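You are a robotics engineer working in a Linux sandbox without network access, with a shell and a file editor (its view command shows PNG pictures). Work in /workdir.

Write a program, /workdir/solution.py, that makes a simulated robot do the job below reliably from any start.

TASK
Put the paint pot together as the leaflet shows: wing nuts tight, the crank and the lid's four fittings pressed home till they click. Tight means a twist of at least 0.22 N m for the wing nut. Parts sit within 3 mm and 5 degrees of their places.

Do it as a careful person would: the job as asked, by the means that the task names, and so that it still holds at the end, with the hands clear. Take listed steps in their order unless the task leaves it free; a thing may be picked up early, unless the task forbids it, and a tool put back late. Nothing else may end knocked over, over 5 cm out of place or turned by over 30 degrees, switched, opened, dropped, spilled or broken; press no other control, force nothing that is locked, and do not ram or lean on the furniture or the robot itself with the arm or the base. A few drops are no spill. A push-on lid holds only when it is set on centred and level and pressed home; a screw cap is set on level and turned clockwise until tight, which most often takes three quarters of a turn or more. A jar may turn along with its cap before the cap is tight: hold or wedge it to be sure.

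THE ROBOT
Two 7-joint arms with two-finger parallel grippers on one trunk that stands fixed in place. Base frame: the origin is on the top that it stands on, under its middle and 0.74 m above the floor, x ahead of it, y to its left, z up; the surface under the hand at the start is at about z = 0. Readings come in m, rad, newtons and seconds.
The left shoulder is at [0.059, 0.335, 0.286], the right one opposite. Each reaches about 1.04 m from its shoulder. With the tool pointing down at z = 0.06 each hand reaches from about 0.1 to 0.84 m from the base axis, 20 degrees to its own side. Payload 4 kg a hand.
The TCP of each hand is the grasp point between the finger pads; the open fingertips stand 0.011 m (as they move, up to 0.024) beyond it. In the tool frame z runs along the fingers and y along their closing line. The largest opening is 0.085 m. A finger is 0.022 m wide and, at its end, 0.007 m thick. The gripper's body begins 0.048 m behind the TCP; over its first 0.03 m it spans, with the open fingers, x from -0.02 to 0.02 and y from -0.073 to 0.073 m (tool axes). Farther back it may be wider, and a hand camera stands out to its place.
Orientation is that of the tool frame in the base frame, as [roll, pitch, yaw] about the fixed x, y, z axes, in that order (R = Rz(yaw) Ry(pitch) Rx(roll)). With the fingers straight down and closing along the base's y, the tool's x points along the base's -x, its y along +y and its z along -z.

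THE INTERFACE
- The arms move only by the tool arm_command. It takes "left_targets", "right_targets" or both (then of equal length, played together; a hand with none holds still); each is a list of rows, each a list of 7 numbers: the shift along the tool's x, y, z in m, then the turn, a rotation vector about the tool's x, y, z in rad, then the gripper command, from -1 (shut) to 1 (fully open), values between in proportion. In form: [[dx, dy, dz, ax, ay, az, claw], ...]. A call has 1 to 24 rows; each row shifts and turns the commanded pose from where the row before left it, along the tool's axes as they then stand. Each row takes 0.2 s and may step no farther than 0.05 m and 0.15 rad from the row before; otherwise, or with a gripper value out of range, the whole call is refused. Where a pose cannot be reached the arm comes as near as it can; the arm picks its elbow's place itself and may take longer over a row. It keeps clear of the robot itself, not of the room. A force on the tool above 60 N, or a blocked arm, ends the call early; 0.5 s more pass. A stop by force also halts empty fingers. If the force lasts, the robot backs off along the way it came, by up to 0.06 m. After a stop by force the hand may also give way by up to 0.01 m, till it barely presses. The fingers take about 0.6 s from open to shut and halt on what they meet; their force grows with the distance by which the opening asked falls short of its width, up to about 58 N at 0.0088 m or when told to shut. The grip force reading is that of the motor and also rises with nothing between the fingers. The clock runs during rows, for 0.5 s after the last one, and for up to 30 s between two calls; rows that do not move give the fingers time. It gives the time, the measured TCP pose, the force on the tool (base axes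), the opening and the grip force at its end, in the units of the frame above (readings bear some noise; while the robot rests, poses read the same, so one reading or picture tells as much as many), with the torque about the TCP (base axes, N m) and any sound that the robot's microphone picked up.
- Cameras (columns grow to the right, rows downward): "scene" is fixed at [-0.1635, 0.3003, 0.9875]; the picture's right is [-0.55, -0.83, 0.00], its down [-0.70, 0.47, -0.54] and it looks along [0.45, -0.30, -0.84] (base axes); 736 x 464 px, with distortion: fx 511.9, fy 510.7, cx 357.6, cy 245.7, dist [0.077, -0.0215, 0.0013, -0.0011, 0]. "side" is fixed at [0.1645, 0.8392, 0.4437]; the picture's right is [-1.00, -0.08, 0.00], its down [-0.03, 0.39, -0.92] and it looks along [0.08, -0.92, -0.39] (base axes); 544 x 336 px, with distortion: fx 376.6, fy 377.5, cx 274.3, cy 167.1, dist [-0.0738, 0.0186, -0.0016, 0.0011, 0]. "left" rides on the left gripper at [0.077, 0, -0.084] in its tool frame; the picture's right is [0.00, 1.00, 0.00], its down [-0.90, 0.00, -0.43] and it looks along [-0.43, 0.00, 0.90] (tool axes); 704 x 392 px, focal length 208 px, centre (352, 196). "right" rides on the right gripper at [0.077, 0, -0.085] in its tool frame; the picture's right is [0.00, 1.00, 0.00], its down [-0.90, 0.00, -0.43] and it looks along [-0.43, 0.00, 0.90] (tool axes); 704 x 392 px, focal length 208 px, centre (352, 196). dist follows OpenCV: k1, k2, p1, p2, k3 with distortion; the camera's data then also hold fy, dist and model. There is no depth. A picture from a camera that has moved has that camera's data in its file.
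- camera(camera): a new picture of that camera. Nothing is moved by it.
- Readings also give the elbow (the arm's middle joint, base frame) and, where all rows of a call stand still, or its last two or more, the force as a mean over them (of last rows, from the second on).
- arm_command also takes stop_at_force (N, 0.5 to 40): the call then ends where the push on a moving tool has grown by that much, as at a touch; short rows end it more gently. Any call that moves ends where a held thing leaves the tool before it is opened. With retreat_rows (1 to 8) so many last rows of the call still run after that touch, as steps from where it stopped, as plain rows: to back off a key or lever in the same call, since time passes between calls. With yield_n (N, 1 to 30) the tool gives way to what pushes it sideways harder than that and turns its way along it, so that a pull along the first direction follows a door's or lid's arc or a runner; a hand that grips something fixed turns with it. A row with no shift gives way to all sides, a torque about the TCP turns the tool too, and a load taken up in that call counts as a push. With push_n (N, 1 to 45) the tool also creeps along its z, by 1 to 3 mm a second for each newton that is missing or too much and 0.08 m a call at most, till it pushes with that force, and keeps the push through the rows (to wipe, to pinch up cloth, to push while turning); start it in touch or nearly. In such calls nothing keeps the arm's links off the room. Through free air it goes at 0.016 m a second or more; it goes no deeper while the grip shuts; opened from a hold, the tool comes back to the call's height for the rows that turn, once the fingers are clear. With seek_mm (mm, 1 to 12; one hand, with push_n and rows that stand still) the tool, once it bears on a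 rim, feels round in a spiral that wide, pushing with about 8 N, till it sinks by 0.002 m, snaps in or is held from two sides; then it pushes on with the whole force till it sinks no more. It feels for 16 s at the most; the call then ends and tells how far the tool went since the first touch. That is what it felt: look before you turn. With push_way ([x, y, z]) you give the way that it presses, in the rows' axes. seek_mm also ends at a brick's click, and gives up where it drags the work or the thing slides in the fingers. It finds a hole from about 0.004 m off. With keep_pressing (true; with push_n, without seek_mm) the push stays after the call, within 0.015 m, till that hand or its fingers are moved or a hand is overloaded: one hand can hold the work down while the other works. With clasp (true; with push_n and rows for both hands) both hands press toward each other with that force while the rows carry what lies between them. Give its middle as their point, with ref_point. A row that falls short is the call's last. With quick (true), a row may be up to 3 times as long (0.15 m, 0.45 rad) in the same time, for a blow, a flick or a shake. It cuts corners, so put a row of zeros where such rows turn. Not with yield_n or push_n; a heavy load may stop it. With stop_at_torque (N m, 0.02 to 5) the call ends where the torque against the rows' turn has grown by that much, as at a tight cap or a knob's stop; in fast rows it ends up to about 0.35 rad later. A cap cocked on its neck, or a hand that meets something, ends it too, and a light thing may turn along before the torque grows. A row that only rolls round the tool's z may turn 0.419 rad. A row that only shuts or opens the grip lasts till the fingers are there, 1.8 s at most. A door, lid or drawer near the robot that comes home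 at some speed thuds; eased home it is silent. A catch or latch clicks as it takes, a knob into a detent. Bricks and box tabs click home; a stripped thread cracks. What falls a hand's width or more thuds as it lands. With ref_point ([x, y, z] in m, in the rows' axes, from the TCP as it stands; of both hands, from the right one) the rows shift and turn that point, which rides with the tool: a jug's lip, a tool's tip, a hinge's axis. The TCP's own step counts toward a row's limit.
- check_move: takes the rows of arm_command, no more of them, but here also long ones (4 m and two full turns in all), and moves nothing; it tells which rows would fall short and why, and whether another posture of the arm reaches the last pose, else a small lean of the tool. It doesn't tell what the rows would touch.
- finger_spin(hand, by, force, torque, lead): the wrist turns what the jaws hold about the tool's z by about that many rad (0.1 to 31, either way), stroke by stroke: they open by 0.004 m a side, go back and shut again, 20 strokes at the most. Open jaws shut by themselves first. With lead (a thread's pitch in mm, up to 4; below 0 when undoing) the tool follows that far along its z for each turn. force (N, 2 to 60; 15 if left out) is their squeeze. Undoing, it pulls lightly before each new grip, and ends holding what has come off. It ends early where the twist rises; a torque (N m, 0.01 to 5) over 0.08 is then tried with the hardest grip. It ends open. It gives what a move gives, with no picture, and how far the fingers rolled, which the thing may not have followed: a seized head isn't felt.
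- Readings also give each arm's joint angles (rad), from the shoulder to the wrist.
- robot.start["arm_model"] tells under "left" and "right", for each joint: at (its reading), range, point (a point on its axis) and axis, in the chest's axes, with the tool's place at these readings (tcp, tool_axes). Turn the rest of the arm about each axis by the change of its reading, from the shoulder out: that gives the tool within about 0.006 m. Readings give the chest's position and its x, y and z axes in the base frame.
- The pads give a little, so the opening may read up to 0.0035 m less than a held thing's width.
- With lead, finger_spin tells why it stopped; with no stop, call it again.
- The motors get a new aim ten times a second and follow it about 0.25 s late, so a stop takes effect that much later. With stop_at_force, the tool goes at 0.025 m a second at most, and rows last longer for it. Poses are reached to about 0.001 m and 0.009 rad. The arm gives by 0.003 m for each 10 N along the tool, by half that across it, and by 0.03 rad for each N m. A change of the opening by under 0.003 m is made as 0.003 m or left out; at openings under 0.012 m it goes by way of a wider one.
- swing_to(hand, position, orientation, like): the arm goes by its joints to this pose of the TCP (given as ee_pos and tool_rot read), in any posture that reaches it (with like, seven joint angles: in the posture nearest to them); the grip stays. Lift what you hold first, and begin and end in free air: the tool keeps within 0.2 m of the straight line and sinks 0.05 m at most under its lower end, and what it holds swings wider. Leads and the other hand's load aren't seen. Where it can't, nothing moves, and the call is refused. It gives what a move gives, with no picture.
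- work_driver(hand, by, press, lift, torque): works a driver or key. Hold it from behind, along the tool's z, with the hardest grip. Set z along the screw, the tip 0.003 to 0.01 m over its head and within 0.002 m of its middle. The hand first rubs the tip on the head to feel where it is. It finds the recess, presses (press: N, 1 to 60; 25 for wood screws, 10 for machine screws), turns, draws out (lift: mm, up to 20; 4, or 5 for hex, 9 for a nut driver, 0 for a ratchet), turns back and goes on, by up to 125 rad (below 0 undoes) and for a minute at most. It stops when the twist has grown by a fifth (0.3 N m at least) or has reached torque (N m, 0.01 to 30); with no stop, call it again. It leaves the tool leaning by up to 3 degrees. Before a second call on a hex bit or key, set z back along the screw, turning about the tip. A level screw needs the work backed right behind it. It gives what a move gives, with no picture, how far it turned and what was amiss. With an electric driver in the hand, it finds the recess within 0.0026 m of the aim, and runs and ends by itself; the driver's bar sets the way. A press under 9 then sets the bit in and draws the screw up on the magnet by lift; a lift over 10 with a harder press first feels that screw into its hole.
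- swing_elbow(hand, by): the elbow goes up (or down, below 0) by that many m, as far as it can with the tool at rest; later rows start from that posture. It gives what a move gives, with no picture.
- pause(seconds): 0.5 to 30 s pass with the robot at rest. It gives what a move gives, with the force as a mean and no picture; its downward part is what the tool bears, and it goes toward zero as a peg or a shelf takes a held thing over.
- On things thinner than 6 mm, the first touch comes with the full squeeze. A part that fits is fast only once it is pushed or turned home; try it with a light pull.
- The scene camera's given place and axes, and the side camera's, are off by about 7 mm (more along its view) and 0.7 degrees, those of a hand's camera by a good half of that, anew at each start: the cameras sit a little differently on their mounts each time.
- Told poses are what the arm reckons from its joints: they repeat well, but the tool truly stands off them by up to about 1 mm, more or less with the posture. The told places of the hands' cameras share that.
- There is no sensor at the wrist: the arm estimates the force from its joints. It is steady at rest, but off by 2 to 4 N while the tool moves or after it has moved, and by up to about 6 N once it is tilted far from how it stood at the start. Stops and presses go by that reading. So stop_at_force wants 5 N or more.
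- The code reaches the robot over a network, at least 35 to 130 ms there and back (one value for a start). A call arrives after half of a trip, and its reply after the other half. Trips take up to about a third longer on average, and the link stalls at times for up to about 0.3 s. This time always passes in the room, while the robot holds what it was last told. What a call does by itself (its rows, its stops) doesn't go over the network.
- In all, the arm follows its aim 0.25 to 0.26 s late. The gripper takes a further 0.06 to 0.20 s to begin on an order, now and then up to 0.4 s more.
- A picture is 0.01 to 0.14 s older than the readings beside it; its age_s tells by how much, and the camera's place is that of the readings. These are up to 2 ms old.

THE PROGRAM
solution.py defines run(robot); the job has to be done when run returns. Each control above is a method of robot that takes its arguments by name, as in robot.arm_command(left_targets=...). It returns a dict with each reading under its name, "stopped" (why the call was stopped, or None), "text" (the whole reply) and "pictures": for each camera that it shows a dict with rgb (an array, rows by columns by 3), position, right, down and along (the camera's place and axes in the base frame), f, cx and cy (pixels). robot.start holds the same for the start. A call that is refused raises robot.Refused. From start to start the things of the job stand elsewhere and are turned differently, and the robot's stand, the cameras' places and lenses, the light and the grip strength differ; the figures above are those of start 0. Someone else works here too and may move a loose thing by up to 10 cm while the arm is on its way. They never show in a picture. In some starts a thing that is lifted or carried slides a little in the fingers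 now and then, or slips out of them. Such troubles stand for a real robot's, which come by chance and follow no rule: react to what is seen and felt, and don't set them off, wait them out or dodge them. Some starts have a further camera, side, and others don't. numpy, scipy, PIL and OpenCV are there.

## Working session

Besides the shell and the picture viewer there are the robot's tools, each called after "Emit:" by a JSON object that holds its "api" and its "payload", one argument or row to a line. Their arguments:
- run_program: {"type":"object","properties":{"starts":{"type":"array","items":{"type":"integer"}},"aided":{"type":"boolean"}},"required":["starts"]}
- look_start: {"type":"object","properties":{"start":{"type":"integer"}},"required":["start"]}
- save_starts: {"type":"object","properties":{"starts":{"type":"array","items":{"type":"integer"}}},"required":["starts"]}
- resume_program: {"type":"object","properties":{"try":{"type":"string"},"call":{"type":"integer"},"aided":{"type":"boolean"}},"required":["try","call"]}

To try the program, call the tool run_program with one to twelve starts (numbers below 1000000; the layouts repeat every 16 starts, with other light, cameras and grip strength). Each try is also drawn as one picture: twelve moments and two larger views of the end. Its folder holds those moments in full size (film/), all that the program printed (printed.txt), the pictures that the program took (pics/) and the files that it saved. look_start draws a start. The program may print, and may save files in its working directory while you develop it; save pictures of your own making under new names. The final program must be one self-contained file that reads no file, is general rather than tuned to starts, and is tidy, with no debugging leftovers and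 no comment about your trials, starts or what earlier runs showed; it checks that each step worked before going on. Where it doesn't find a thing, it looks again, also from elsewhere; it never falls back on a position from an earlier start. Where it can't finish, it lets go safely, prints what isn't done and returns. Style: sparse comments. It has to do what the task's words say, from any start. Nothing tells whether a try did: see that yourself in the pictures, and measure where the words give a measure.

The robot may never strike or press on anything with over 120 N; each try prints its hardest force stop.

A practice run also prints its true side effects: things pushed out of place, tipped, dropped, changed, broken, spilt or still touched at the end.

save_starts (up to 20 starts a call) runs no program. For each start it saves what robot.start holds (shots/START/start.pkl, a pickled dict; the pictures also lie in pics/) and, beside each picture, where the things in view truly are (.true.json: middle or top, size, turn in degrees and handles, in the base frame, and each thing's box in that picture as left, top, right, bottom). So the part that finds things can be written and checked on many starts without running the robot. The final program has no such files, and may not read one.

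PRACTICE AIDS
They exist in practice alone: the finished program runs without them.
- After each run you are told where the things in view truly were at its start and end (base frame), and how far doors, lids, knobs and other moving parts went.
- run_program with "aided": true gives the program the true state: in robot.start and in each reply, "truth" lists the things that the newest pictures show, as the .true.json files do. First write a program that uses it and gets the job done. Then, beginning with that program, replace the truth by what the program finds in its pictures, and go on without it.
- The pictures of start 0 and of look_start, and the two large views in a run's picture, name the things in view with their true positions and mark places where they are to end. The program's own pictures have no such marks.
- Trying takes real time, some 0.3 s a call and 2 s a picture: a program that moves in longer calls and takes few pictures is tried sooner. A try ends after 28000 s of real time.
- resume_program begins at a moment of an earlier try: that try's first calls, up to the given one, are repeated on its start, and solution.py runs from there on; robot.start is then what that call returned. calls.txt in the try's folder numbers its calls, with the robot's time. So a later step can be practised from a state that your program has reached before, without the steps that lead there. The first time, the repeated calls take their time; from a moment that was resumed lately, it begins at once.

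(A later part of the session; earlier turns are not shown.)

Emit:
{"api": "run_program", "payload": {
  "starts": [80,81,82,83,84,85,86,87,88,89,90,91],
  "aided": true
}}

```text
start 80: the program ran to its end; ended at 2276 s after 1049 calls; force stops 0; side effects: none; picture: runs/037_start80/film.png
truly, at the start (base frame, m): pot liner middle [0.455, -0.345, 0.061], turned -90.0 degrees; paint stirrer middle [0.161, -0.068, 0.077], turned -130.0 degrees; lid gasket middle [0.3, -0.475, 0.025], turned -90.0 degrees; pot lid middle [0.43, 0.085, 0.04], turned -90.0 degrees; nylon washer middle [0.245, 0.005, 0.023], turned -90.0 degrees; nylon washer middle [0.245, 0.06, 0.023], turned -90.0 degrees; nylon washer middle [0.245, 0.115, 0.023], turned -90.0 degrees; wing nut middle [0.292, -0.316, 0.02], turned -177.0 degrees; wing nut middle [0.161, -0.249, 0.008], turned -161.0 degrees; wing nut middle [0.168, 0.13, 0.008], turned -146.0 degrees; pressure gauge middle [0.183, 0.186, 0.02], turned -109.0 degrees; relief valve middle [0.227, 0.278, 0.02], turned 128.0 degrees; air coupler middle [0.366, 0.355, 0.009], turned 57.0 degrees; pickup tube middle [0.455, -0.485, 0.072], turned -90.0 degrees; stirrer crank middle [0.486, 0.308, 0.021], turned 110.0 degrees; paint pot middle [0.37, -0.145, 0.078], turned -90.0 degrees
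truly, at the end (base frame, m): pot liner middle [0.37, -0.144, 0.069], turned -90.0 degrees; paint stirrer middle [0.37, -0.145, 0.101], turned -173.0 degrees; lid gasket middle [0.371, -0.145, 0.115], turned -74.0 degrees; pot lid middle [0.37, -0.144, 0.136], turned -90.0 degrees; nylon washer middle [0.294, -0.145, 0.126], turned -131.0 degrees; nylon washer middle [0.413, -0.207, 0.126], turned 165.0 degrees; nylon washer middle [0.414, -0.083, 0.126], turned -145.0 degrees; wing nut middle [0.413, -0.207, 0.138], turned -41.0 degrees; wing nut middle [0.414, -0.082, 0.138], turned -43.0 degrees; wing nut middle [0.294, -0.145, 0.138], turned -166.0 degrees; pressure gauge middle [0.416, -0.144, 0.142], turned -89.0 degrees; relief valve middle [0.334, -0.12, 0.141], turned 148.0 degrees; air coupler middle [0.347, -0.184, 0.143], turned 43.0 degrees; pickup tube middle [0.368, -0.1, 0.104], turned -79.0 degrees; stirrer crank middle [0.37, -0.162, 0.188], turned -89.0 degrees
140 gasket: the gasket slipped out of the fingers
394 nut 1: the nut 1 slipped out of the fingers
574 nut 3: the fingers missed the nut 3
steps done 16 t 2276.3 cpu 166

start 81: the program ran to its end; ended at 1974 s after 944 calls; force stops 0; side effects: none; picture: runs/037_start81/film.png
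truly, at the start (base frame, m): pot liner middle [0.472, -0.363, 0.061], turned 71.0 degrees; paint stirrer middle [0.495, -0.576, 0.089], turned 143.0 degrees; lid gasket middle [0.3, -0.475, 0.025], turned -90.0 degrees; pot lid middle [0.43, 0.085, 0.04], turned -90.0 degrees; nylon washer middle [0.245, 0.005, 0.023], turned -90.0 degrees; nylon washer middle [0.245, 0.06, 0.023], turned -90.0 degrees; nylon washer middle [0.245, 0.115, 0.023], turned -90.0 degrees; wing nut middle [0.232, -0.181, 0.02], turned -147.0 degrees; wing nut middle [0.231, 0.299, 0.02], turned -67.0 degrees; wing nut middle [0.183, 0.187, 0.008], turned -56.0 degrees; pressure gauge middle [0.423, 0.301, 0.032], turned -148.0 degrees; relief valve middle [0.425, 0.202, 0.02], turned -45.0 degrees; air coupler middle [0.327, 0.29, 0.021], turned 150.0 degrees; pickup tube middle [0.455, -0.485, 0.072], turned -90.0 degrees; stirrer crank middle [0.294, 0.24, 0.021], turned 103.0 degrees; paint pot middle [0.37, -0.145, 0.078], turned -90.0 degrees
truly, at the end (base frame, m): pot liner middle [0.371, -0.144, 0.069], turned 69.0 degrees; paint stirrer middle [0.371, -0.144, 0.101], turned 154.0 degrees; lid gasket middle [0.371, -0.145, 0.115], turned -89.0 degrees; pot lid middle [0.371, -0.144, 0.136], turned -90.0 degrees; nylon washer middle [0.294, -0.145, 0.126], turned -118.0 degrees; nylon washer middle [0.415, -0.206, 0.126], turned -40.0 degrees; nylon washer middle [0.414, -0.082, 0.126], turned -124.0 degrees; wing nut middle [0.414, -0.207, 0.138], turned -67.0 degrees; wing nut middle [0.414, -0.082, 0.138], turned -39.0 degrees; wing nut middle [0.294, -0.145, 0.138], turned 2.0 degrees; pressure gauge middle [0.417, -0.144, 0.142], turned -90.0 degrees; relief valve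 middle [0.334, -0.12, 0.141], turned -169.0 degrees; air coupler middle [0.348, -0.184, 0.143], turned -73.0 degrees; pickup tube middle [0.369, -0.1, 0.104], turned -74.0 degrees; stirrer crank middle [0.371, -0.161, 0.188], turned -89.0 degrees
steps done 16 t 1974.5 cpu 185

start 82: the program ran to its end; ended at 2097 s after 967 calls; force stops 0; side effects: none; picture: runs/037_start82/film.png
truly, at the start (base frame, m): pot liner middle [0.4, -0.223, 0.061], turned -173.0 degrees; paint stirrer middle [0.232, -0.175, 0.089], turned -78.0 degrees; lid gasket middle [0.3, -0.375, 0.025], turned -90.0 degrees; pot lid middle [0.43, 0.185, 0.04], turned -90.0 degrees; nylon washer middle [0.245, 0.105, 0.023], turned -90.0 degrees; nylon washer middle [0.245, 0.16, 0.023], turned -90.0 degrees; nylon washer middle [0.245, 0.215, 0.023], turned -90.0 degrees; wing nut middle [0.17, -0.073, 0.008], turned 102.0 degrees; wing nut middle [0.236, -0.06, 0.02], turned -168.0 degrees; wing nut middle [0.266, 0.258, 0.02], turned -92.0 degrees; pressure gauge middle [0.245, 0.416, 0.032], turned 112.0 degrees; relief valve middle [0.492, 0.408, 0.02], turned 12.0 degrees; air coupler middle [0.281, 0.083, 0.021], turned 135.0 degrees; pickup tube middle [0.455, -0.385, 0.072], turned -90.0 degrees; stirrer crank middle [0.208, 0.262, 0.019], turned 35.0 degrees; paint pot middle [0.37, -0.045, 0.078], turned -90.0 degrees
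truly, at the end (base frame, m): pot liner middle [0.37, -0.045, 0.069], turned -116.0 degrees; paint stirrer middle [0.37, -0.045, 0.101], turned -74.0 degrees; lid gasket middle [0.371, -0.045, 0.115], turned 29.0 degrees; pot lid middle [0.37, -0.046, 0.136], turned -91.0 degrees; nylon washer middle [0.294, -0.045, 0.126], turned -137.0 degrees; nylon washer middle [0.413, -0.108, 0.126], turned -134.0 degrees; nylon washer middle [0.414, 0.016, 0.126], turned -98.0 degrees; wing nut middle [0.294, -0.045, 0.138], turned -41.0 degrees; wing nut middle [0.413, -0.108, 0.138], turned -173.0 degrees; wing nut middle [0.414, 0.017, 0.138], turned -40.0 degrees; pressure gauge middle [0.416, -0.046, 0.142], turned -91.0 degrees; relief valve middle [0.334, -0.021, 0.141], turned -13.0 degrees; air coupler middle [0.346, -0.085, 0.143], turned -118.0 degrees; pickup tube middle [0.369, -0.002, 0.104], turned 13.0 degrees; stirrer crank middle [0.37, -0.062, 0.188], turned -91.0 degrees
steps done 16 t 2096.8 cpu 178

start 83: the program ran to its end; ended at 2090 s after 911 calls; force stops 0; side effects: none; picture: runs/037_start83/film.png
truly, at the start (base frame, m): pot liner middle [0.351, -0.322, 0.061], turned -5.0 degrees; paint stirrer middle [0.161, -0.118, 0.089], turned 73.0 degrees; lid gasket middle [0.25, -0.475, 0.025], turned -90.0 degrees; pot lid middle [0.38, 0.085, 0.04], turned -90.0 degrees; nylon washer middle [0.195, 0.005, 0.023], turned -90.0 degrees; nylon washer middle [0.195, 0.06, 0.023], turned -90.0 degrees; nylon washer middle [0.195, 0.115, 0.023], turned -90.0 degrees; wing nut middle [0.133, -0.227, 0.007], turned -121.0 degrees; wing nut middle [0.295, 0.316, 0.02], turned -19.0 degrees; wing nut middle [0.11, -0.039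, 0.008], turned -29.0 degrees; pressure gauge middle [0.195, 0.246, 0.032], turned -66.0 degrees; relief valve middle [0.266, 0.024, 0.02], turned -114.0 degrees; air coupler middle [0.41, 0.298, 0.021], turned -168.0 degrees; pickup tube middle [0.405, -0.485, 0.072], turned -90.0 degrees; stirrer crank middle [0.449, 0.21, 0.021], turned -149.0 degrees; leaflet middle [0.602, -0.145, 0.145], turned -90.0 degrees
truly, at the end (base frame, m): pot liner middle [0.321, -0.145, 0.069], turned 9.0 degrees; paint stirrer middle [0.321, -0.142, 0.105], turned 14.0 degrees; lid gasket middle [0.321, -0.145, 0.115], turned -12.0 degrees; pot lid middle [0.38, 0.085, 0.04], turned -90.0 degrees; nylon washer middle [0.195, 0.005, 0.023], turned -90.0 degrees; nylon washer middle [0.195, 0.06, 0.023], turned -90.0 degrees; nylon washer middle [0.195, 0.115, 0.023], turned -90.0 degrees; wing nut middle [0.133, -0.227, 0.007], turned -121.0 degrees; wing nut middle [0.293, 0.317, 0.02], turned -19.0 degrees; wing nut middle [0.11, -0.039, 0.008], turned -29.0 degrees; pressure gauge middle [0.195, 0.246, 0.032], turned -66.0 degrees; relief valve middle [0.264, 0.025, 0.02], turned 171.0 degrees; air coupler middle [0.406, 0.304, 0.021], turned 126.0 degrees; pickup tube middle [0.405, -0.485, 0.072], turned -90.0 degrees; stirrer crank middle [0.449, 0.21, 0.021], turned -149.0 degrees
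56 liner: the liner isn't where it was
103 stirrer: the stirrer isn't where it was
113 stirrer: the stirrer isn't where it was
152 stirrer: the stirrer isn't seen well in the fingers
165 stirrer: the stirrer isn't seen well in the fingers
178 stirrer: the stirrer isn't seen well in the fingers
steps done 2 t 2090.4 cpu 681

start 84: the program ran to its end; ended at 2217 s after 1031 calls; force stops 0; side effects: none; picture: runs/037_start84/film.png
truly, at the start (base frame, m): pot liner middle [0.455, -0.345, 0.061], turned -90.0 degrees; paint stirrer middle [0.161, -0.027, 0.077], turned -67.0 degrees; lid gasket middle [0.3, -0.475, 0.025], turned -90.0 degrees; pot lid middle [0.43, 0.085, 0.04], turned -90.0 degrees; nylon washer middle [0.245, 0.005, 0.023], turned -90.0 degrees; nylon washer middle [0.245, 0.06, 0.023], turned -90.0 degrees; nylon washer middle [0.245, 0.115, 0.023], turned -90.0 degrees; wing nut middle [0.399, 0.284, 0.02], turned -8.0 degrees; wing nut middle [0.191, 0.056, 0.01], turned -176.0 degrees; wing nut middle [0.243, -0.199, 0.02], turned -31.0 degrees; pressure gauge middle [0.232, 0.229, 0.032], turned 146.0 degrees; relief valve middle [0.503, 0.288, 0.02], turned -115.0 degrees; air coupler middle [0.202, 0.177, 0.021], turned -166.0 degrees; pickup tube middle [0.455, -0.485, 0.072], turned -90.0 degrees; stirrer crank middle [0.292, 0.316, 0.021], turned -118.0 degrees; leaflet middle [0.652, -0.145, 0.145], turned -90.0 degrees
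truly, at the end (base frame, m): pot liner middle [0.37, -0.145, 0.069], turned -88.0 degrees; paint stirrer middle [0.369, -0.146, 0.101], turned -120.0 degrees; lid gasket middle [0.369, -0.145, 0.115], turned -89.0 degrees; pot lid middle [0.369, -0.146, 0.136], turned -91.0 degrees; nylon washer middle [0.415, -0.084, 0.126], turned -73.0 degrees; nylon washer middle [0.412, -0.208, 0.126], turned -28.0 degrees; nylon washer middle [0.293, -0.144, 0.126], turned -148.0 degrees; wing nut middle [0.293, -0.143, 0.138], turned -61.0 degrees; wing nut middle [0.414, -0.083, 0.138], turned 44.0 degrees; wing nut middle [0.412, -0.208, 0.138], turned -51.0 degrees; pressure gauge middle [0.415, -0.146, 0.142], turned -91.0 degrees; relief valve middle [0.333, -0.12, 0.141], turned 170.0 degrees; air coupler middle [0.346, -0.185, 0.143], turned 69.0 degrees; pickup tube middle [0.369, -0.102, 0.104], turned -3.0 degrees; stirrer crank middle [0.368, -0.163, 0.188], turned -92.0 degrees
496 nut 3: the nut 3 slipped out of the fingers
steps done 16 t 2217.3 cpu 171

start 85: the program ran to its end; ended at 2366 s after 1153 calls; force stops 0; side effects: none; picture: runs/037_start85/film.png
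truly, at the start (base frame, m): pot liner middle [0.405, -0.345, 0.061], turned -90.0 degrees; paint stirrer middle [0.226, -0.348, 0.089], turned -151.0 degrees; lid gasket middle [0.25, -0.475, 0.025], turned -90.0 degrees; pot lid middle [0.38, 0.085, 0.04], turned -90.0 degrees; nylon washer middle [0.195, 0.005, 0.023], turned -90.0 degrees; nylon washer middle [0.195, 0.06, 0.023], turned -90.0 degrees; nylon washer middle [0.195, 0.115, 0.023], turned -90.0 degrees; wing nut middle [0.2, 0.155, 0.02], turned -178.0 degrees; wing nut middle [0.226, 0.316, 0.02], turned -74.0 degrees; wing nut middle [0.183, -0.137, 0.02], turned 171.0 degrees; pressure gauge middle [0.168, 0.24, 0.032], turned 75.0 degrees; relief valve middle [0.339, 0.324, 0.02], turned -159.0 degrees; air coupler middle [0.268, 0.267, 0.021], turned 79.0 degrees; pickup tube middle [0.405, -0.485, 0.072], turned -90.0 degrees; stirrer crank middle [0.409, 0.318, 0.021], turned -46.0 degrees; paint pot middle [0.32, -0.145, 0.078], turned -90.0 degrees
truly, at the end (base frame, m): pot liner middle [0.322, -0.145, 0.069], turned -66.0 degrees; paint stirrer middle [0.322, -0.146, 0.101], turned -71.0 degrees; lid gasket middle [0.322, -0.145, 0.115], turned 4.0 degrees; pot lid middle [0.322, -0.146, 0.136], turned -91.0 degrees; nylon washer middle [0.244, -0.145, 0.126], turned -95.0 degrees; nylon washer middle [0.365, -0.208, 0.126], turned -90.0 degrees; nylon washer middle [0.365, -0.084, 0.126], turned -154.0 degrees; wing nut middle [0.245, -0.144, 0.138], turned 13.0 degrees; wing nut middle [0.364, -0.208, 0.138], turned -161.0 degrees; wing nut middle [0.365, -0.083, 0.138], turned -77.0 degrees; pressure gauge middle [0.368, -0.146, 0.142], turned -91.0 degrees; relief valve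 middle [0.286, -0.121, 0.141], turned 162.0 degrees; air coupler middle [0.299, -0.185, 0.143], turned 11.0 degrees; pickup tube middle [0.321, -0.102, 0.104], turned 15.0 degrees; stirrer crank middle [0.321, -0.163, 0.188], turned -93.0 degrees
103 stirrer: the stirrer slipped out of the fingers
176 gasket: the gasket slipped out of the fingers
1018 crank: the crank slipped out of the fingers
1050 crank: the crank slipped out of the fingers
steps done 16 t 2366.2 cpu 203

start 86: the program ran to its end; ended at 2076 s after 992 calls; force stops 0; side effects: none; picture: runs/037_start86/film.png
truly, at the start (base frame, m): pot liner middle [0.381, -0.266, 0.061], turned 100.0 degrees; paint stirrer middle [0.219, -0.094, 0.089], turned 94.0 degrees; lid gasket middle [0.3, -0.425, 0.025], turned -90.0 degrees; pot lid middle [0.43, 0.135, 0.04], turned -90.0 degrees; nylon washer middle [0.245, 0.055, 0.023], turned -90.0 degrees; nylon washer middle [0.245, 0.11, 0.023], turned -90.0 degrees; nylon washer middle [0.245, 0.165, 0.023], turned -90.0 degrees; wing nut middle [0.289, 0.35, 0.02], turned 41.0 degrees; wing nut middle [0.388, 0.332, 0.02], turned 25.0 degrees; wing nut middle [0.304, 0.285, 0.02], turned -160.0 degrees; pressure gauge middle [0.146, 0.108, 0.02], turned 67.0 degrees; relief valve middle [0.445, 0.261, 0.02], turned 70.0 degrees; air coupler middle [0.484, 0.379, 0.021], turned 147.0 degrees; pickup tube middle [0.455, -0.435, 0.072], turned -90.0 degrees; stirrer crank middle [0.233, 0.228, 0.021], turned -38.0 degrees; paint pot middle [0.37, -0.095, 0.078], turned -90.0 degrees
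truly, at the end (base frame, m): pot liner middle [0.37, -0.094, 0.069], turned 101.0 degrees; paint stirrer middle [0.37, -0.095, 0.101], turned 92.0 degrees; lid gasket middle [0.37, -0.094, 0.115], turned 31.0 degrees; pot lid middle [0.369, -0.094, 0.136], turned -90.0 degrees; nylon washer middle [0.294, -0.095, 0.126], turned -125.0 degrees; nylon washer middle [0.414, -0.156, 0.126], turned -21.0 degrees; nylon washer middle [0.412, -0.032, 0.126], turned -98.0 degrees; wing nut middle [0.413, -0.032, 0.138], turned 45.0 degrees; wing nut middle [0.294, -0.095, 0.138], turned 48.0 degrees; wing nut middle [0.414, -0.157, 0.138], turned -38.0 degrees; pressure gauge middle [0.415, -0.094, 0.142], turned -90.0 degrees; relief valve middle [0.333, -0.07, 0.141], turned 148.0 degrees; air coupler middle [0.347, -0.134, 0.143], turned 180.0 degrees; pickup tube middle [0.367, -0.05, 0.104], turned -78.0 degrees; stirrer crank middle [0.37, -0.112, 0.188], turned -88.0 degrees
761 valve: the valve isn't where it was
steps done 16 t 2076.5 cpu 192

start 87: the program ran to its end; ended at 2103 s after 994 calls; force stops 0; side effects: none; picture: runs/037_start87/film.png
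truly, at the start (base frame, m): pot liner middle [0.209, -0.2, 0.061], turned 2.0 degrees; paint stirrer middle [0.221, -0.075, 0.089], turned -134.0 degrees; lid gasket middle [0.3, -0.375, 0.025], turned -90.0 degrees; pot lid middle [0.43, 0.185, 0.04], turned -90.0 degrees; nylon washer middle [0.245, 0.105, 0.023], turned -90.0 degrees; nylon washer middle [0.245, 0.16, 0.023], turned -90.0 degrees; nylon washer middle [0.245, 0.215, 0.023], turned -90.0 degrees; wing nut middle [0.236, 0.369, 0.02], turned 88.0 degrees; wing nut middle [0.151, 0.036, 0.008], turned 50.0 degrees; wing nut middle [0.298, 0.145, 0.02], turned -77.0 degrees; pressure gauge middle [0.431, 0.432, 0.032], turned 5.0 degrees; relief valve middle [0.158, 0.292, 0.008], turned 78.0 degrees; air coupler middle [0.302, 0.238, 0.021], turned -162.0 degrees; pickup tube middle [0.455, -0.385, 0.072], turned -90.0 degrees; stirrer crank middle [0.155, 0.227, 0.009], turned 142.0 degrees; paint pot middle [0.37, -0.045, 0.078], turned -90.0 degrees
truly, at the end (base frame, m): pot liner middle [0.368, -0.047, 0.069], turned -31.0 degrees; paint stirrer middle [0.367, -0.047, 0.101], turned -132.0 degrees; lid gasket middle [0.367, -0.047, 0.115], turned -136.0 degrees; pot lid middle [0.367, -0.047, 0.136], turned -90.0 degrees; nylon washer middle [0.412, 0.014, 0.126], turned -125.0 degrees; nylon washer middle [0.292, -0.046, 0.126], turned -88.0 degrees; nylon washer middle [0.41, -0.109, 0.126], turned -122.0 degrees; wing nut middle [0.412, 0.015, 0.138], turned -59.0 degrees; wing nut middle [0.291, -0.046, 0.138], turned -57.0 degrees; wing nut middle [0.41, -0.11, 0.138], turned 167.0 degrees; pressure gauge middle [0.413, -0.048, 0.142], turned -90.0 degrees; relief valve middle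 [0.331, -0.022, 0.141], turned 125.0 degrees; air coupler middle [0.344, -0.087, 0.143], turned -21.0 degrees; pickup tube middle [0.366, -0.003, 0.104], turned -14.0 degrees; stirrer crank middle [0.367, -0.064, 0.188], turned -92.0 degrees
steps done 16 t 2103.2 cpu 186

start 88: the program ran to its end; ended at 2154 s after 1025 calls; force stops 0; side effects: none; picture: runs/037_start88/film.png
truly, at the start (base frame, m): pot liner middle [0.463, -0.256, 0.061], turned -175.0 degrees; paint stirrer middle [0.215, -0.301, 0.089], turned -21.0 degrees; lid gasket middle [0.3, -0.425, 0.025], turned -90.0 degrees; pot lid middle [0.43, 0.135, 0.04], turned -90.0 degrees; nylon washer middle [0.245, 0.055, 0.023], turned -90.0 degrees; nylon washer middle [0.245, 0.11, 0.023], turned -90.0 degrees; nylon washer middle [0.245, 0.165, 0.023], turned -90.0 degrees; wing nut middle [0.226, 0.229, 0.02], turned 120.0 degrees; wing nut middle [0.505, -0.105, 0.02], turned -64.0 degrees; wing nut middle [0.176, 0.137, 0.008], turned -18.0 degrees; pressure gauge middle [0.446, 0.365, 0.032], turned 88.0 degrees; relief valve middle [0.302, 0.034, 0.02], turned 16.0 degrees; air coupler middle [0.503, 0.355, 0.021], turned -39.0 degrees; pickup tube middle [0.455, -0.435, 0.072], turned -90.0 degrees; stirrer crank middle [0.303, 0.228, 0.021], turned 50.0 degrees; paint pot middle [0.37, -0.095, 0.078], turned -90.0 degrees
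truly, at the end (base frame, m): pot liner middle [0.371, -0.096, 0.069], turned 168.0 degrees; paint stirrer middle [0.371, -0.095, 0.101], turned 4.0 degrees; lid gasket middle [0.371, -0.095, 0.115], turned -75.0 degrees; pot lid middle [0.372, -0.096, 0.136], turned -90.0 degrees; nylon washer middle [0.295, -0.095, 0.126], turned -62.0 degrees; nylon washer middle [0.415, -0.033, 0.126], turned -141.0 degrees; nylon washer middle [0.415, -0.158, 0.126], turned -152.0 degrees; wing nut middle [0.414, -0.158, 0.138], turned 74.0 degrees; wing nut middle [0.415, -0.033, 0.138], turned 113.0 degrees; wing nut middle [0.295, -0.094, 0.138], turned 13.0 degrees; pressure gauge middle [0.418, -0.096, 0.142], turned -90.0 degrees; relief valve middle [0.335, -0.071, 0.141], turned 147.0 degrees; air coupler middle [0.348, -0.136, 0.143], turned 108.0 degrees; pickup tube middle [0.37, -0.052, 0.104], turned -37.0 degrees; stirrer crank middle [0.371, -0.112, 0.188], turned -90.0 degrees
73 liner: the liner slipped out of the fingers
326 washer 2: the washer 2 sat badly in the fingers
334 washer 2: no grasp reaches the washer 2
steps done 16 t 2153.5 cpu 179

start 89: the program ran to its end; ended at 2202 s after 1051 calls; force stops 0; side effects: none; picture: runs/037_start89/film.png
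truly, at the start (base frame, m): pot liner middle [0.376, -0.267, 0.061], turned -13.0 degrees; paint stirrer middle [0.037, -0.143, 0.017], turned 85.0 degrees; lid gasket middle [0.25, -0.425, 0.025], turned -90.0 degrees; pot lid middle [0.38, 0.135, 0.04], turned -90.0 degrees; nylon washer middle [0.195, 0.055, 0.023], turned -90.0 degrees; nylon washer middle [0.195, 0.11, 0.023], turned -90.0 degrees; nylon washer middle [0.195, 0.165, 0.023], turned -90.0 degrees; wing nut middle [0.144, 0.041, 0.011], turned 120.0 degrees; wing nut middle [0.238, 0.215, 0.02], turned -174.0 degrees; wing nut middle [0.1, 0.128, 0.008], turned 140.0 degrees; pressure gauge middle [0.188, 0.335, 0.032], turned 161.0 degrees; relief valve middle [0.259, 0.089, 0.02], turned 180.0 degrees; air coupler middle [0.181, 0.252, 0.021], turned -150.0 degrees; pickup tube middle [0.405, -0.435, 0.072], turned -90.0 degrees; stirrer crank middle [0.36, 0.394, 0.015], turned -61.0 degrees; paint pot middle [0.32, -0.095, 0.078], turned -90.0 degrees
truly, at the end (base frame, m): pot liner middle [0.321, -0.095, 0.069], turned 138.0 degrees; paint stirrer middle [0.32, -0.095, 0.101], turned -57.0 degrees; lid gasket middle [0.321, -0.095, 0.115], turned -45.0 degrees; pot lid middle [0.319, -0.095, 0.136], turned -90.0 degrees; nylon washer middle [0.245, -0.096, 0.126], turned -26.0 degrees; nylon washer middle [0.364, -0.034, 0.126], turned -79.0 degrees; nylon washer middle [0.364, -0.158, 0.126], turned -81.0 degrees; wing nut middle [0.364, -0.033, 0.138], turned 125.0 degrees; wing nut middle [0.364, -0.157, 0.138], turned -71.0 degrees; wing nut middle [0.244, -0.095, 0.138], turned 3.0 degrees; pressure gauge middle [0.365, -0.095, 0.142], turned -90.0 degrees; relief valve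 middle [0.283, -0.07, 0.141], turned 151.0 degrees; air coupler middle [0.297, -0.135, 0.143], turned 141.0 degrees; pickup tube middle [0.318, -0.051, 0.104], turned -59.0 degrees; stirrer crank middle [0.32, -0.112, 0.188], turned -90.0 degrees
108 stirrer: the stirrer isn't where it was
128 stirrer: no free way for the left arm
136 stirrer: the stirrer sat badly in the fingers
487 nut 2: the nut 2 slipped out of the fingers
771 coupler: no free way for the right arm
steps done 16 t 2202.0 cpu 212

start 90: the program ran to its end; ended at 2372 s after 1113 calls; force stops 0; side effects: none; picture: runs/037_start90/film.png
truly, at the start (base frame, m): pot liner middle [0.434, -0.225, 0.061], turned -95.0 degrees; paint stirrer middle [0.23, -0.052, 0.089], turned -179.0 degrees; lid gasket middle [0.3, -0.375, 0.025], turned -90.0 degrees; pot lid middle [0.43, 0.185, 0.04], turned -90.0 degrees; nylon washer middle [0.245, 0.105, 0.023], turned -90.0 degrees; nylon washer middle [0.245, 0.16, 0.023], turned -90.0 degrees; nylon washer middle [0.244, 0.215, 0.023], turned -91.0 degrees; wing nut middle [0.205, 0.312, 0.019], turned -159.0 degrees; wing nut middle [0.257, 0.273, 0.02], turned 70.0 degrees; wing nut middle [0.222, 0.057, 0.02], turned 100.0 degrees; pressure gauge middle [0.152, 0.25, 0.02], turned -12.0 degrees; relief valve middle [0.167, 0.139, 0.008], turned 25.0 degrees; air coupler middle [0.274, 0.201, 0.021], turned -128.0 degrees; pickup tube middle [0.455, -0.385, 0.072], turned -90.0 degrees; stirrer crank middle [0.256, 0.39, 0.021], turned 14.0 degrees; paint pot middle [0.37, -0.045, 0.078], turned -90.0 degrees
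truly, at the end (base frame, m): pot liner middle [0.371, -0.044, 0.069], turned -85.0 degrees; paint stirrer middle [0.371, -0.045, 0.101], turned 179.0 degrees; lid gasket middle [0.37, -0.044, 0.115], turned 33.0 degrees; pot lid middle [0.37, -0.044, 0.136], turned -89.0 degrees; nylon washer middle [0.295, -0.046, 0.126], turned -98.0 degrees; nylon washer middle [0.413, 0.017, 0.126], turned -90.0 degrees; nylon washer middle [0.414, -0.106, 0.126], turned -156.0 degrees; wing nut middle [0.414, -0.107, 0.138], turned 138.0 degrees; wing nut middle [0.414, 0.018, 0.138], turned -57.0 degrees; wing nut middle [0.294, -0.045, 0.138], turned 131.0 degrees; pressure gauge middle [0.416, -0.044, 0.142], turned -89.0 degrees; relief valve middle [0.333, -0.021, 0.141], turned -101.0 degrees; air coupler middle [0.348, -0.085, 0.143], turned 179.0 degrees; pickup tube middle [0.368, -0.001, 0.104], turned -29.0 degrees; stirrer crank middle [0.371, -0.062, 0.188], turned -89.0 degrees
65 liner: the liner slipped out of the fingers
393 nut 1: the nut 1 slipped out of the fingers
steps done 16 t 2371.7 cpu 255

start 91: the program ran to its end; ended at 2165 s after 1040 calls; force stops 0; side effects: none; picture: runs/037_start91/film.png
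truly, at the start (base frame, m): pot liner middle [0.466, -0.36, 0.061], turned -54.0 degrees; paint stirrer middle [0.247, -0.327, 0.089], turned -155.0 degrees; lid gasket middle [0.3, -0.475, 0.025], turned -90.0 degrees; pot lid middle [0.43, 0.085, 0.04], turned -90.0 degrees; nylon washer middle [0.245, 0.005, 0.023], turned -90.0 degrees; nylon washer middle [0.245, 0.06, 0.023], turned -90.0 degrees; nylon washer middle [0.245, 0.115, 0.023], turned -90.0 degrees; wing nut middle [0.224, -0.12, 0.02], turned 26.0 degrees; wing nut middle [0.162, -0.195, 0.008], turned 157.0 degrees; wing nut middle [0.436, 0.326, 0.02], turned -88.0 degrees; pressure gauge middle [0.235, 0.181, 0.032], turned 100.0 degrees; relief valve middle [0.219, 0.228, 0.02], turned -125.0 degrees; air coupler middle [0.289, 0.196, 0.021], turned 78.0 degrees; pickup tube middle [0.455, -0.485, 0.072], turned -90.0 degrees; stirrer crank middle [0.301, 0.008, 0.021], turned -74.0 degrees; paint pot middle [0.37, -0.145, 0.078], turned -90.0 degrees
truly, at the end (base frame, m): pot liner middle [0.37, -0.144, 0.069], turned -51.0 degrees; paint stirrer middle [0.37, -0.144, 0.101], turned -82.0 degrees; lid gasket middle [0.37, -0.144, 0.115], turned -88.0 degrees; pot lid middle [0.369, -0.144, 0.136], turned -91.0 degrees; nylon washer middle [0.294, -0.144, 0.126], turned -60.0 degrees; nylon washer middle [0.413, -0.207, 0.126], turned -168.0 degrees; nylon washer middle [0.413, -0.083, 0.126], turned -152.0 degrees; wing nut middle [0.413, -0.207, 0.138], turned -176.0 degrees; wing nut middle [0.294, -0.144, 0.138], turned 6.0 degrees; wing nut middle [0.414, -0.083, 0.138], turned -45.0 degrees; pressure gauge middle [0.415, -0.144, 0.142], turned -91.0 degrees; relief valve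 middle [0.333, -0.119, 0.141], turned 52.0 degrees; air coupler middle [0.346, -0.184, 0.143], turned 157.0 degrees; pickup tube middle [0.368, -0.1, 0.104], turned -3.0 degrees; stirrer crank middle [0.37, -0.161, 0.188], turned -91.0 degrees
477 nut 3: the nut 3 slipped out of the fingers
796 valve: the valve slipped out of the fingers
steps done 16 t 2164.5 cpu 194
```

```bash
cd /workdir; cat lg.sh; SKIP='glance|sorted (nut|washer|coupler|valve|gauge|crank|tube)|explored' ./lg.sh 037_start83 46 330 170
```

```text
#!/bin/bash
# lg.sh RUN FROM TO [width]: log lines between two call numbers, without routine ones
awk -v a=$2 -v b=$3 '$1+0>=a && $1+0<=b' runs/$1/log.txt | grep -v -E "${SKIP:- base | glance | sorted |explored}" | sed -E 's/ +/ /g; s/; the commanded pose is now the measured one//; s/np.float64//g' | cut -c1-${4:-170}
 46 147 37 turn studs -29 max 0.35 median 0.17
 46 147 40 == CHECK liner 0
 53 163 41 sorted liner [ 0.346 -0.322 0.058] 0.75 err [-4.7 0.3 -3.2] tilt 1/0
 53 163 41 confirm liner [ 0.346 -0.322 0.058] 0.75 [[0.71, 0.64], [0.79, 0.6]] err [-4.7 0.4 -3.2] tilt 1/0
 53 163 41 holds liner aside 175.8 high -5.1 lean 1.3
 53 163 41 pick liner right cost 2.5 tilts [1. 1.] open 20 touch False
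 56 179 41 hover liner [ 0.346 -0.322 0.058] 0.24 0.55 err [-4.6 0.3 -3.2] tilt 1/0
 56 179 41 !! liner: the liner isn't where it was
 56 179 41 == CHECK liner 1
 62 185 44 sorted liner None False 
 62 185 44 confirm liner [ 0.356 -0.322 0.055] 0.54 [[0.56, 0.61], [0.53, 0.6]] err [ 5. -0.2 -6. ] tilt 5/0
 62 185 44 holds liner aside 177.9 high -7.6 lean 4.5
 62 185 44 pick liner right cost 1.4 tilts [5. 1.] open 20 touch False
 65 191 45 hover liner [ 0.356 -0.322 0.055] 0.56 0.56 err [ 5.1 -0.4 -5.8] tilt 5/0
 69 196 45 gripped liner gap 3.6 of 4.0
 79 211 51 base pot [ 0.325 -0.148 0.078] 0.71 err [ 4.7 -3.4 -0.2] tilt 0/0
 79 211 51 held liner [ 0.327 -0.155 0.188] 0.49 [[0.73, 0.36], [0.3, 0.45]] slid [ 1.7 -12.8 2.6 -5.4 0.5 4.1] err [ 2.7 -3.9 -4.6] tilt 5/4
 83 219 56 base pot [ 0.325 -0.148 0.078] 0.65 err [ 4.9 -3.3 -0.3] tilt 0/0
 83 219 56 held liner [ 0.326 -0.149 0.165] 0.52 [[0.71, 0.42], [0.34, 0.45]] slid [ 0.5 -0.2 0.3 -0. -0. 0. ] err [ 3.7 -4.5 -4.6] tilt 0/0
 85 229 56 lowered liner above 15.5 [-0.3 -1.5 -0.5] True
 86 230 56 lowered liner above 7.9 [ 0. -1.9 1.9] True
 92 235 56 base pot [ 0.325 -0.148 0.078] 0.63 err [ 4.9 -2.8 -0.4] tilt 0/0
 92 235 57 sits liner [ 0.326 -0.148 0.067] 0.54 err [ 5. -3.2 -1.6] tilt 1/0
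 92 235 57 holds liner aside 1.2 high -0.7 lean 0.3
 92 235 57 == CHECK stirrer 0
 99 246 59 sorted stirrer [ 0.161 -0.124 0.087] 0.72 err [ 0.4 -5.8 -2.2] tilt 2/0
 99 246 59 confirm stirrer [ 0.16 -0.124 0.089] 0.77 [[0.73, 0.96], [0.74, 0.96]] err [-0.9 -6.4 -0. ] tilt 0/0
 99 246 59 holds stirrer aside 166.5 high -11.4 lean 0.4
 99 246 59 pick stirrer right cost 1.9 tilts [0. 0.] open 24 touch False
 103 258 59 hover stirrer [ 0.16 -0.124 0.089] 0.25 0.96 err [-0.8 -6. -0. ] tilt 0/0
 103 258 59 !! stirrer: the stirrer isn't where it was
 103 258 59 == CHECK stirrer 1
 110 266 61 sorted stirrer [ 0.165 -0.116 0.086] 0.69 err [ 4.3 1.6 -3. ] tilt 0/0
 110 266 62 confirm stirrer [ 0.166 -0.117 0.089] 0.68 [[0.69, 0.96], [0.63, 0.97]] err [ 4.8 1.2 -0. ] tilt 0/0
 110 266 62 holds stirrer aside 162.0 high -11.5 lean 0.3
 110 266 62 pick stirrer right cost 1.8 tilts [0. 0.] open 24 touch False
 113 274 62 hover stirrer [ 0.165 -0.116 0.089] 0.38 0.96 err [ 4.1 1.6 -0. ] tilt 0/0
 113 274 62 !! stirrer: the stirrer isn't where it was
 113 274 62 == CHECK stirrer 2
 119 281 65 sorted stirrer [ 0.156 -0.116 0.09 ] 0.51 err [-4.6 1.9 0.9] tilt 1/0
 119 281 70 confirm stirrer [ 0.156 -0.118 0.089] 0.53 [[0.66, 0.96], [0.59, 0.97]] err [-4.6 0. 0. ] tilt 0/0
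 119 281 70 holds stirrer aside 171.1 high -11.5 lean 0.4
 119 281 70 pick stirrer right cost 1.8 tilts [0. 0.] open 24 touch False
 122 292 70 hover stirrer [ 0.157 -0.119 0.089] 0.66 0.96 err [-3.8 -1. -0. ] tilt 0/0
 126 297 70 gripped stirrer gap 8.0 of 8.0
 135 312 76 base pot [ 0.323 -0.149 0.078] 0.49 err [ 3.2 -4.2 -0.2] tilt 0/0
 135 312 76 held stirrer [ 0.325 -0.15 0.224] 0.45 [[0.38, 0.84], [0.51, 0.88]] slid [-0.4 -4.4 0.2 -1.8 0.5 0.1] err [-2.4 0.8 -0.5] tilt 2/0
 139 320 82 base pot [ 0.322 -0.15 0.078] 0.53 err [ 2.3 -5. -0.3] tilt 0/0
 139 320 83 held stirrer [ 0.323 -0.15 0.197] 0.45 [[0.39, 0.88], [0.5, 0.88]] slid [ 0.1 -0.4 -0.7 -0.1 -0. -0. ] err [-2.7 1.1 -1.1] tilt 0/2
 141 332 83 lowered stirrer above 6.2 [ 0.4 -0.6 1.9] True
 142 333 83 lowered stirrer above 5.9 [-0.2 0. 1.9] True
 143 350 83 seek t: 350.3
 144 351 83 lowered stirrer above 5.7 [-0.4 0.6 -0.4] True
 145 352 83 lowered stirrer above 5.7 [0. 1. 0.8] True
 149 357 90 base pot [ 0.322 -0.15 0.078] 0.51 err [ 2.3 -5.4 -0.3] tilt 0/0
 149 357 90 held stirrer [ 0.324 -0.152 0.197] 0.44 [[0.35, 0.88], [0.53, 0.88]] slid [ 4.4 -0.8 0.1 -0.3 -1.9 0.1] err [-2.6 0.5 -1.6] tilt 2/2
 152 366 95 base pot [ 0.322 -0.15 0.078] 0.53 err [ 2.2 -5.2 -0.3] tilt 0/0
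 152 366 96 held stirrer [ 0.324 -0.151 0.197] 0.42 [[0.37, 0.88], [0.47, 0.88]] slid [ 0.1 -0.5 -0.8 -0.1 -0.1 0. ] err [-3.1 0.1 -2.3] tilt 1/1
 152 366 96 !! stirrer: the stirrer isn't seen well in the fingers
 153 375 96 == CHECK stirrer 3
 161 387 100 base pot [ 0.323 -0.151 0.078] 0.48 err [ 2.9 -6. -0.4] tilt 0/0
 161 387 100 held stirrer [ 0.322 -0.151 0.224] 0.43 [[0.36, 0.84], [0.49, 0.88]] slid [ 0.1 -0.6 0.8 -0.1 -0.1 -0. ] err [-2.6 -1. -1.3] tilt 0/1
 165 394 105 base pot [ 0.322 -0.151 0.078] 0.52 err [ 2.5 -6.1 -0.4] tilt 0/0
 165 394 105 held stirrer [ 0.324 -0.151 0.197] 0.41 [[0.39, 0.88], [0.44, 0.87]] slid [-0.9 0.2 -0.4 0.1 0.2 -0. ] err [-3.5 -0.7 -1.7] tilt 0/1
 165 394 105 !! stirrer: the stirrer isn't seen well in the fingers
 166 402 105 == CHECK stirrer 4
 174 414 113 base pot [ 0.322 -0.151 0.078] 0.49 err [ 2.4 -6.3 -0.4] tilt 0/0
 174 414 113 held stirrer [ 0.322 -0.151 0.224] 0.42 [[0.36, 0.85], [0.48, 0.89]] slid [-0.5 -0.2 1. 0.1 0.1 -0. ] err [-2.9 -1.1 -0.1] tilt 0/1
 178 423 119 base pot [ 0.322 -0.152 0.078] 0.52 err [ 2.3 -6.6 -0.4] tilt 0/0
 178 423 119 held stirrer [ 0.323 -0.15 0.197] 0.4 [[0.36, 0.87], [0.44, 0.89]] slid [-0.5 0.2 -0.5 0.1 0.1 -0. ] err [-2.8 -0.9 -0.3] tilt 0/1
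 178 423 119 !! stirrer: the stirrer isn't seen well in the fingers
 184 447 119 lowered stirrer above 5.6 [ 1.2 -0.4 0.5] True
 188 450 119 == CHECK stirrer 5
 194 458 122 sorted stirrer [ 0.155 -0.113 0.088] 0.52 err [-5.7 2.6 -0.6] tilt 0/0
 194 458 126 confirm stirrer [ 0.155 -0.114 0.089] 0.49 [[0.38, 0.96], [0.59, 0.97]] err [-5.5 2. -0. ] tilt 0/0
 194 458 129 sorted stirrer [ 0.155 -0.113 0.088] 0.52 err [-5.7 2.6 -0.6] tilt 0/0
 194 458 133 confirm stirrer [ 0.155 -0.114 0.089] 0.49 [[0.38, 0.96], [0.59, 0.97]] err [-5.5 2. -0. ] tilt 0/0
 203 484 136 sorted stirrer [ 0.157 -0.113 0.09 ] 0.53 err [-3.6 2.6 1. ] tilt 1/0
 211 497 139 sorted stirrer [ 0.156 -0.118 0.09 ] 0.65 err [-5.1 -1.7 1.4] tilt 0/0
 211 497 142 confirm stirrer [ 0.156 -0.117 0.089] 0.62 [[0.61, 0.96], [0.64, 0.97]] err [-5. -1.3 0. ] tilt 0/0
 211 497 142 holds stirrer aside 169.9 high -11.6 lean 0.6
 211 497 142 pick stirrer right cost 1.7 tilts [0. 1.] open 24 touch False
 214 506 142 hover stirrer [ 0.157 -0.116 0.089] 0.72 0.96 err [-4. 0.2 -0. ] tilt 0/0
 218 511 142 gripped stirrer gap 8.0 of 8.0
 227 526 149 base pot [ 0.322 -0.152 0.078] 0.4 err [ 1.9 -7. -0.3] tilt 1/0
 227 526 149 held stirrer [ 0.319 -0.152 0.22 ] 0.47 [[0.31, 0.84], [0.63, 0.9]] slid [-3.8 -1. -3.1 0.8 1. 0.3] err [-2.5 0.8 -3.2] tilt 1/1
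 231 535 155 base pot [ 0.322 -0.151 0.078] 0.49 err [ 2.4 -5.5 -0.4] tilt 0/0
 231 535 155 held stirrer [ 0.321 -0.154 0.198] 0.5 [[0.33, 0.89], [0.67, 0.9]] slid [ 0.2 -0.7 -0.1 -0.1 -0.1 -0. ] err [-2.8 0.7 -2.9] tilt 1/2
 234 542 161 base pot [ 0.322 -0.151 0.078] 0.47 err [ 2.1 -5.9 -0.4] tilt 0/0
 234 542 161 held stirrer [ 0.323 -0.149 0.198] 0.51 [[0.35, 0.88], [0.67, 0.9]] slid [ 0.2 0.4 0.7 0.1 -0.3 -0. ] err [-3.4 0.8 -1.9] tilt 0/2
 236 553 161 lowered stirrer above 5.1 [-0.1 -0.6 0.7] True
 237 554 161 lowered stirrer above 5.0 [ 0.8 -0.3 2. ] True
 238 572 161 seek t: 571.6
 239 573 161 lowered stirrer above 4.6 [ 0.3 -0.4 1. ] True
 240 574 161 lowered stirrer above 4.6 [ 0.6 -0.1 1.7] True
 245 580 166 base pot [ 0.322 -0.152 0.078] 0.41 err [ 1.8 -6.8 -0.4] tilt 0/0
 245 580 166 held stirrer [ 0.322 -0.149 0.197] 0.51 [[0.37, 0.88], [0.66, 0.89]] slid [-0.1 0.6 0.1 0.1 -0.2 -0. ] err [-2.9 1. -2.8] tilt 0/2
 248 585 170 base pot [ 0.322 -0.151 0.078] 0.49 err [ 2.2 -6.1 -0.4] tilt 0/0
 248 585 170 held stirrer [ 0.321 -0.153 0.198] 0.5 [[0.35, 0.88], [0.65, 0.89]] slid [ 0. -0.1 -0.1 0. -0.2 0. ] err [-3.3 0.7 -3.3] tilt 0/1
 251 591 175 base pot [ 0.322 -0.151 0.078] 0.45 err [ 1.9 -6.3 -0.4] tilt 0/0
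 251 591 175 held stirrer [ 0.323 -0.15 0.197] 0.51 [[0.36, 0.88], [0.66, 0.89]] slid [-0.3 -0.2 0. -0. -0. -0. ] err [-3.1 1.4 -2.8] tilt 1/2
 253 601 175 lowered stirrer above 4.5 [ 0.4 -0.1 0.4] True
 254 602 175 lowered stirrer above 4.5 [ 0.4 1. -0.8] True
 255 619 175 seek t: 619.1
 256 620 175 lowered stirrer above 3.9 [-0.1 -1.2 0.8] True
 257 621 175 lowered stirrer above 4.0 [-0.1 -0.2 1.1] True
 261 626 180 base pot [ 0.322 -0.152 0.078] 0.41 err [ 2. -6.8 -0.3] tilt 1/0
 261 626 180 held stirrer [ 0.323 -0.153 0.197] 0.51 [[0.33, 0.88], [0.69, 0.89]] slid [ 2. -2.9 -1. -0.2 -0.2 0. ] err [-3.1 -0.2 -4.7] tilt 0/3
 264 633 185 base pot [ 0.322 -0.151 0.078] 0.49 err [ 2.3 -5.6 -0.4] tilt 0/0
 264 633 185 held stirrer [ 0.323 -0.153 0.198] 0.52 [[0.36, 0.88], [0.68, 0.89]] slid [ 0.2 -0. -0.1 -0.1 -0.1 -0. ] err [-3.3 -0.5 -5.4] tilt 1/2
 267 638 191 base pot [ 0.322 -0.151 0.078] 0.49 err [ 2.1 -5.9 -0.4] tilt 0/0
 267 638 191 held stirrer [ 0.324 -0.149 0.199] 0.51 [[0.35, 0.88], [0.68, 0.89]] slid [-0.3 0.5 1. -0.2 -0.1 0. ] err [-3.5 0.2 -3.3] tilt 0/3
 269 650 191 lowered stirrer above 4.0 [-0.5 -0.6 0.9] True
 270 651 191 lowered stirrer above 3.9 [-0.7 -1.3 0.9] True
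 271 668 191 seek t: 668.3
 272 669 191 lowered stirrer above 3.4 [0.4 0.3 0.6] True
 273 671 191 lowered stirrer above 3.2 [ 0.1 0.2 -0.1] True
 277 676 196 base pot [ 0.322 -0.152 0.078] 0.4 err [ 1.8 -6.7 -0.4] tilt 0/0
 277 676 196 held stirrer [ 0.323 -0.151 0.197] 0.49 [[0.34, 0.88], [0.64, 0.89]] slid [ 0.3 -0. -0.1 -0.1 -0.2 0. ] err [-3.1 0.3 -3.6] tilt 1/4
 280 682 200 base pot [ 0.322 -0.152 0.078] 0.42 err [ 2.1 -7. -0.3] tilt 1/0
 280 682 200 held stirrer [ 0.321 -0.153 0.198] 0.5 [[0.34, 0.88], [0.67, 0.89]] slid [ 0. -0.1 -0.2 -0.1 0.1 0. ] err [-3.6 0.8 -4.8] tilt 0/2
 282 692 200 lowered stirrer above 2.4 [-0.4 -0.1 1.5] True
 288 696 200 base pot [ 0.322 -0.151 0.078] 0.5 err [ 2. -6.1 -0.4] tilt 0/0
 288 696 200 sits stirrer [ 0.322 -0.149 0.101] 0.52 err [ 1.2 -7.3 -3.9] tilt 1/9
 288 696 200 holds stirrer aside 1.7 high 0.5 lean 0.7
 288 696 200 == CHECK gasket 0
 295 710 202 sorted gasket [ 0.254 -0.472 0.018] 0.44 err [ 3.6 3.4 -7. ] tilt 1/0
 295 710 203 confirm gasket [ 0.253 -0.471 0.015] 0.44 [[0.64, 0.87], [0.23, 0.87]] err [ 2.6 4.1 -10. ] tilt 0/0
 295 710 203 sorted gasket [ 0.254 -0.472 0.018] 0.44 err [ 3.6 3.4 -7. ] tilt 1/0
 295 710 204 confirm gasket [ 0.253 -0.471 0.015] 0.44 [[0.64, 0.87], [0.23, 0.87]] err [ 2.6 4.1 -10. ] tilt 0/0
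 304 727 205 sorted gasket [ 0.254 -0.477 0.015] 0.58 err [ 4.3 -2.4 -9.7] tilt 2/0
 312 741 206 sorted gasket [ 0.253 -0.479 0.019] 0.61 err [ 2.8 -4.4 -6.2] tilt 1/0
 312 741 207 confirm gasket [ 0.253 -0.479 0.019] 0.57 [[0.38, 0.92], [0.73, 0.91]] err [ 2.8 -4.4 -6.4] tilt 1/0
 312 741 207 sorted gasket [ 0.253 -0.479 0.019] 0.61 err [ 2.8 -4.4 -6.2] tilt 1/0
 312 741 208 confirm gasket [ 0.253 -0.479 0.019] 0.56 [[0.36, 0.92], [0.74, 0.91]] err [ 2.9 -4.3 -6.3] tilt 1/0
 321 755 209 sorted gasket [ 0.253 -0.479 0.021] 0.73 err [ 2.7 -4.4 -3.6] tilt 1/0
 327 765 211 sorted gasket [ 0.249 -0.48 0.017] 0.52 err [-1.2 -4.6 -7.7] tilt 3/0
 327 765 211 confirm gasket [ 0.249 -0.479 0.015] 0.51 [[0.22, 0.85], [0.71, 0.87]] err [ -1.3 -4.4 -10. ] tilt 0/0
 327 765 212 sorted gasket [ 0.249 -0.48 0.017] 0.52 err [-1.2 -4.6 -7.7] tilt 3/0
 327 765 212 confirm gasket [ 0.249 -0.479 0.015] 0.51 [[0.22, 0.85], [0.71, 0.87]] err [ -1.3 -4.4 -10. ] tilt 0/0
```

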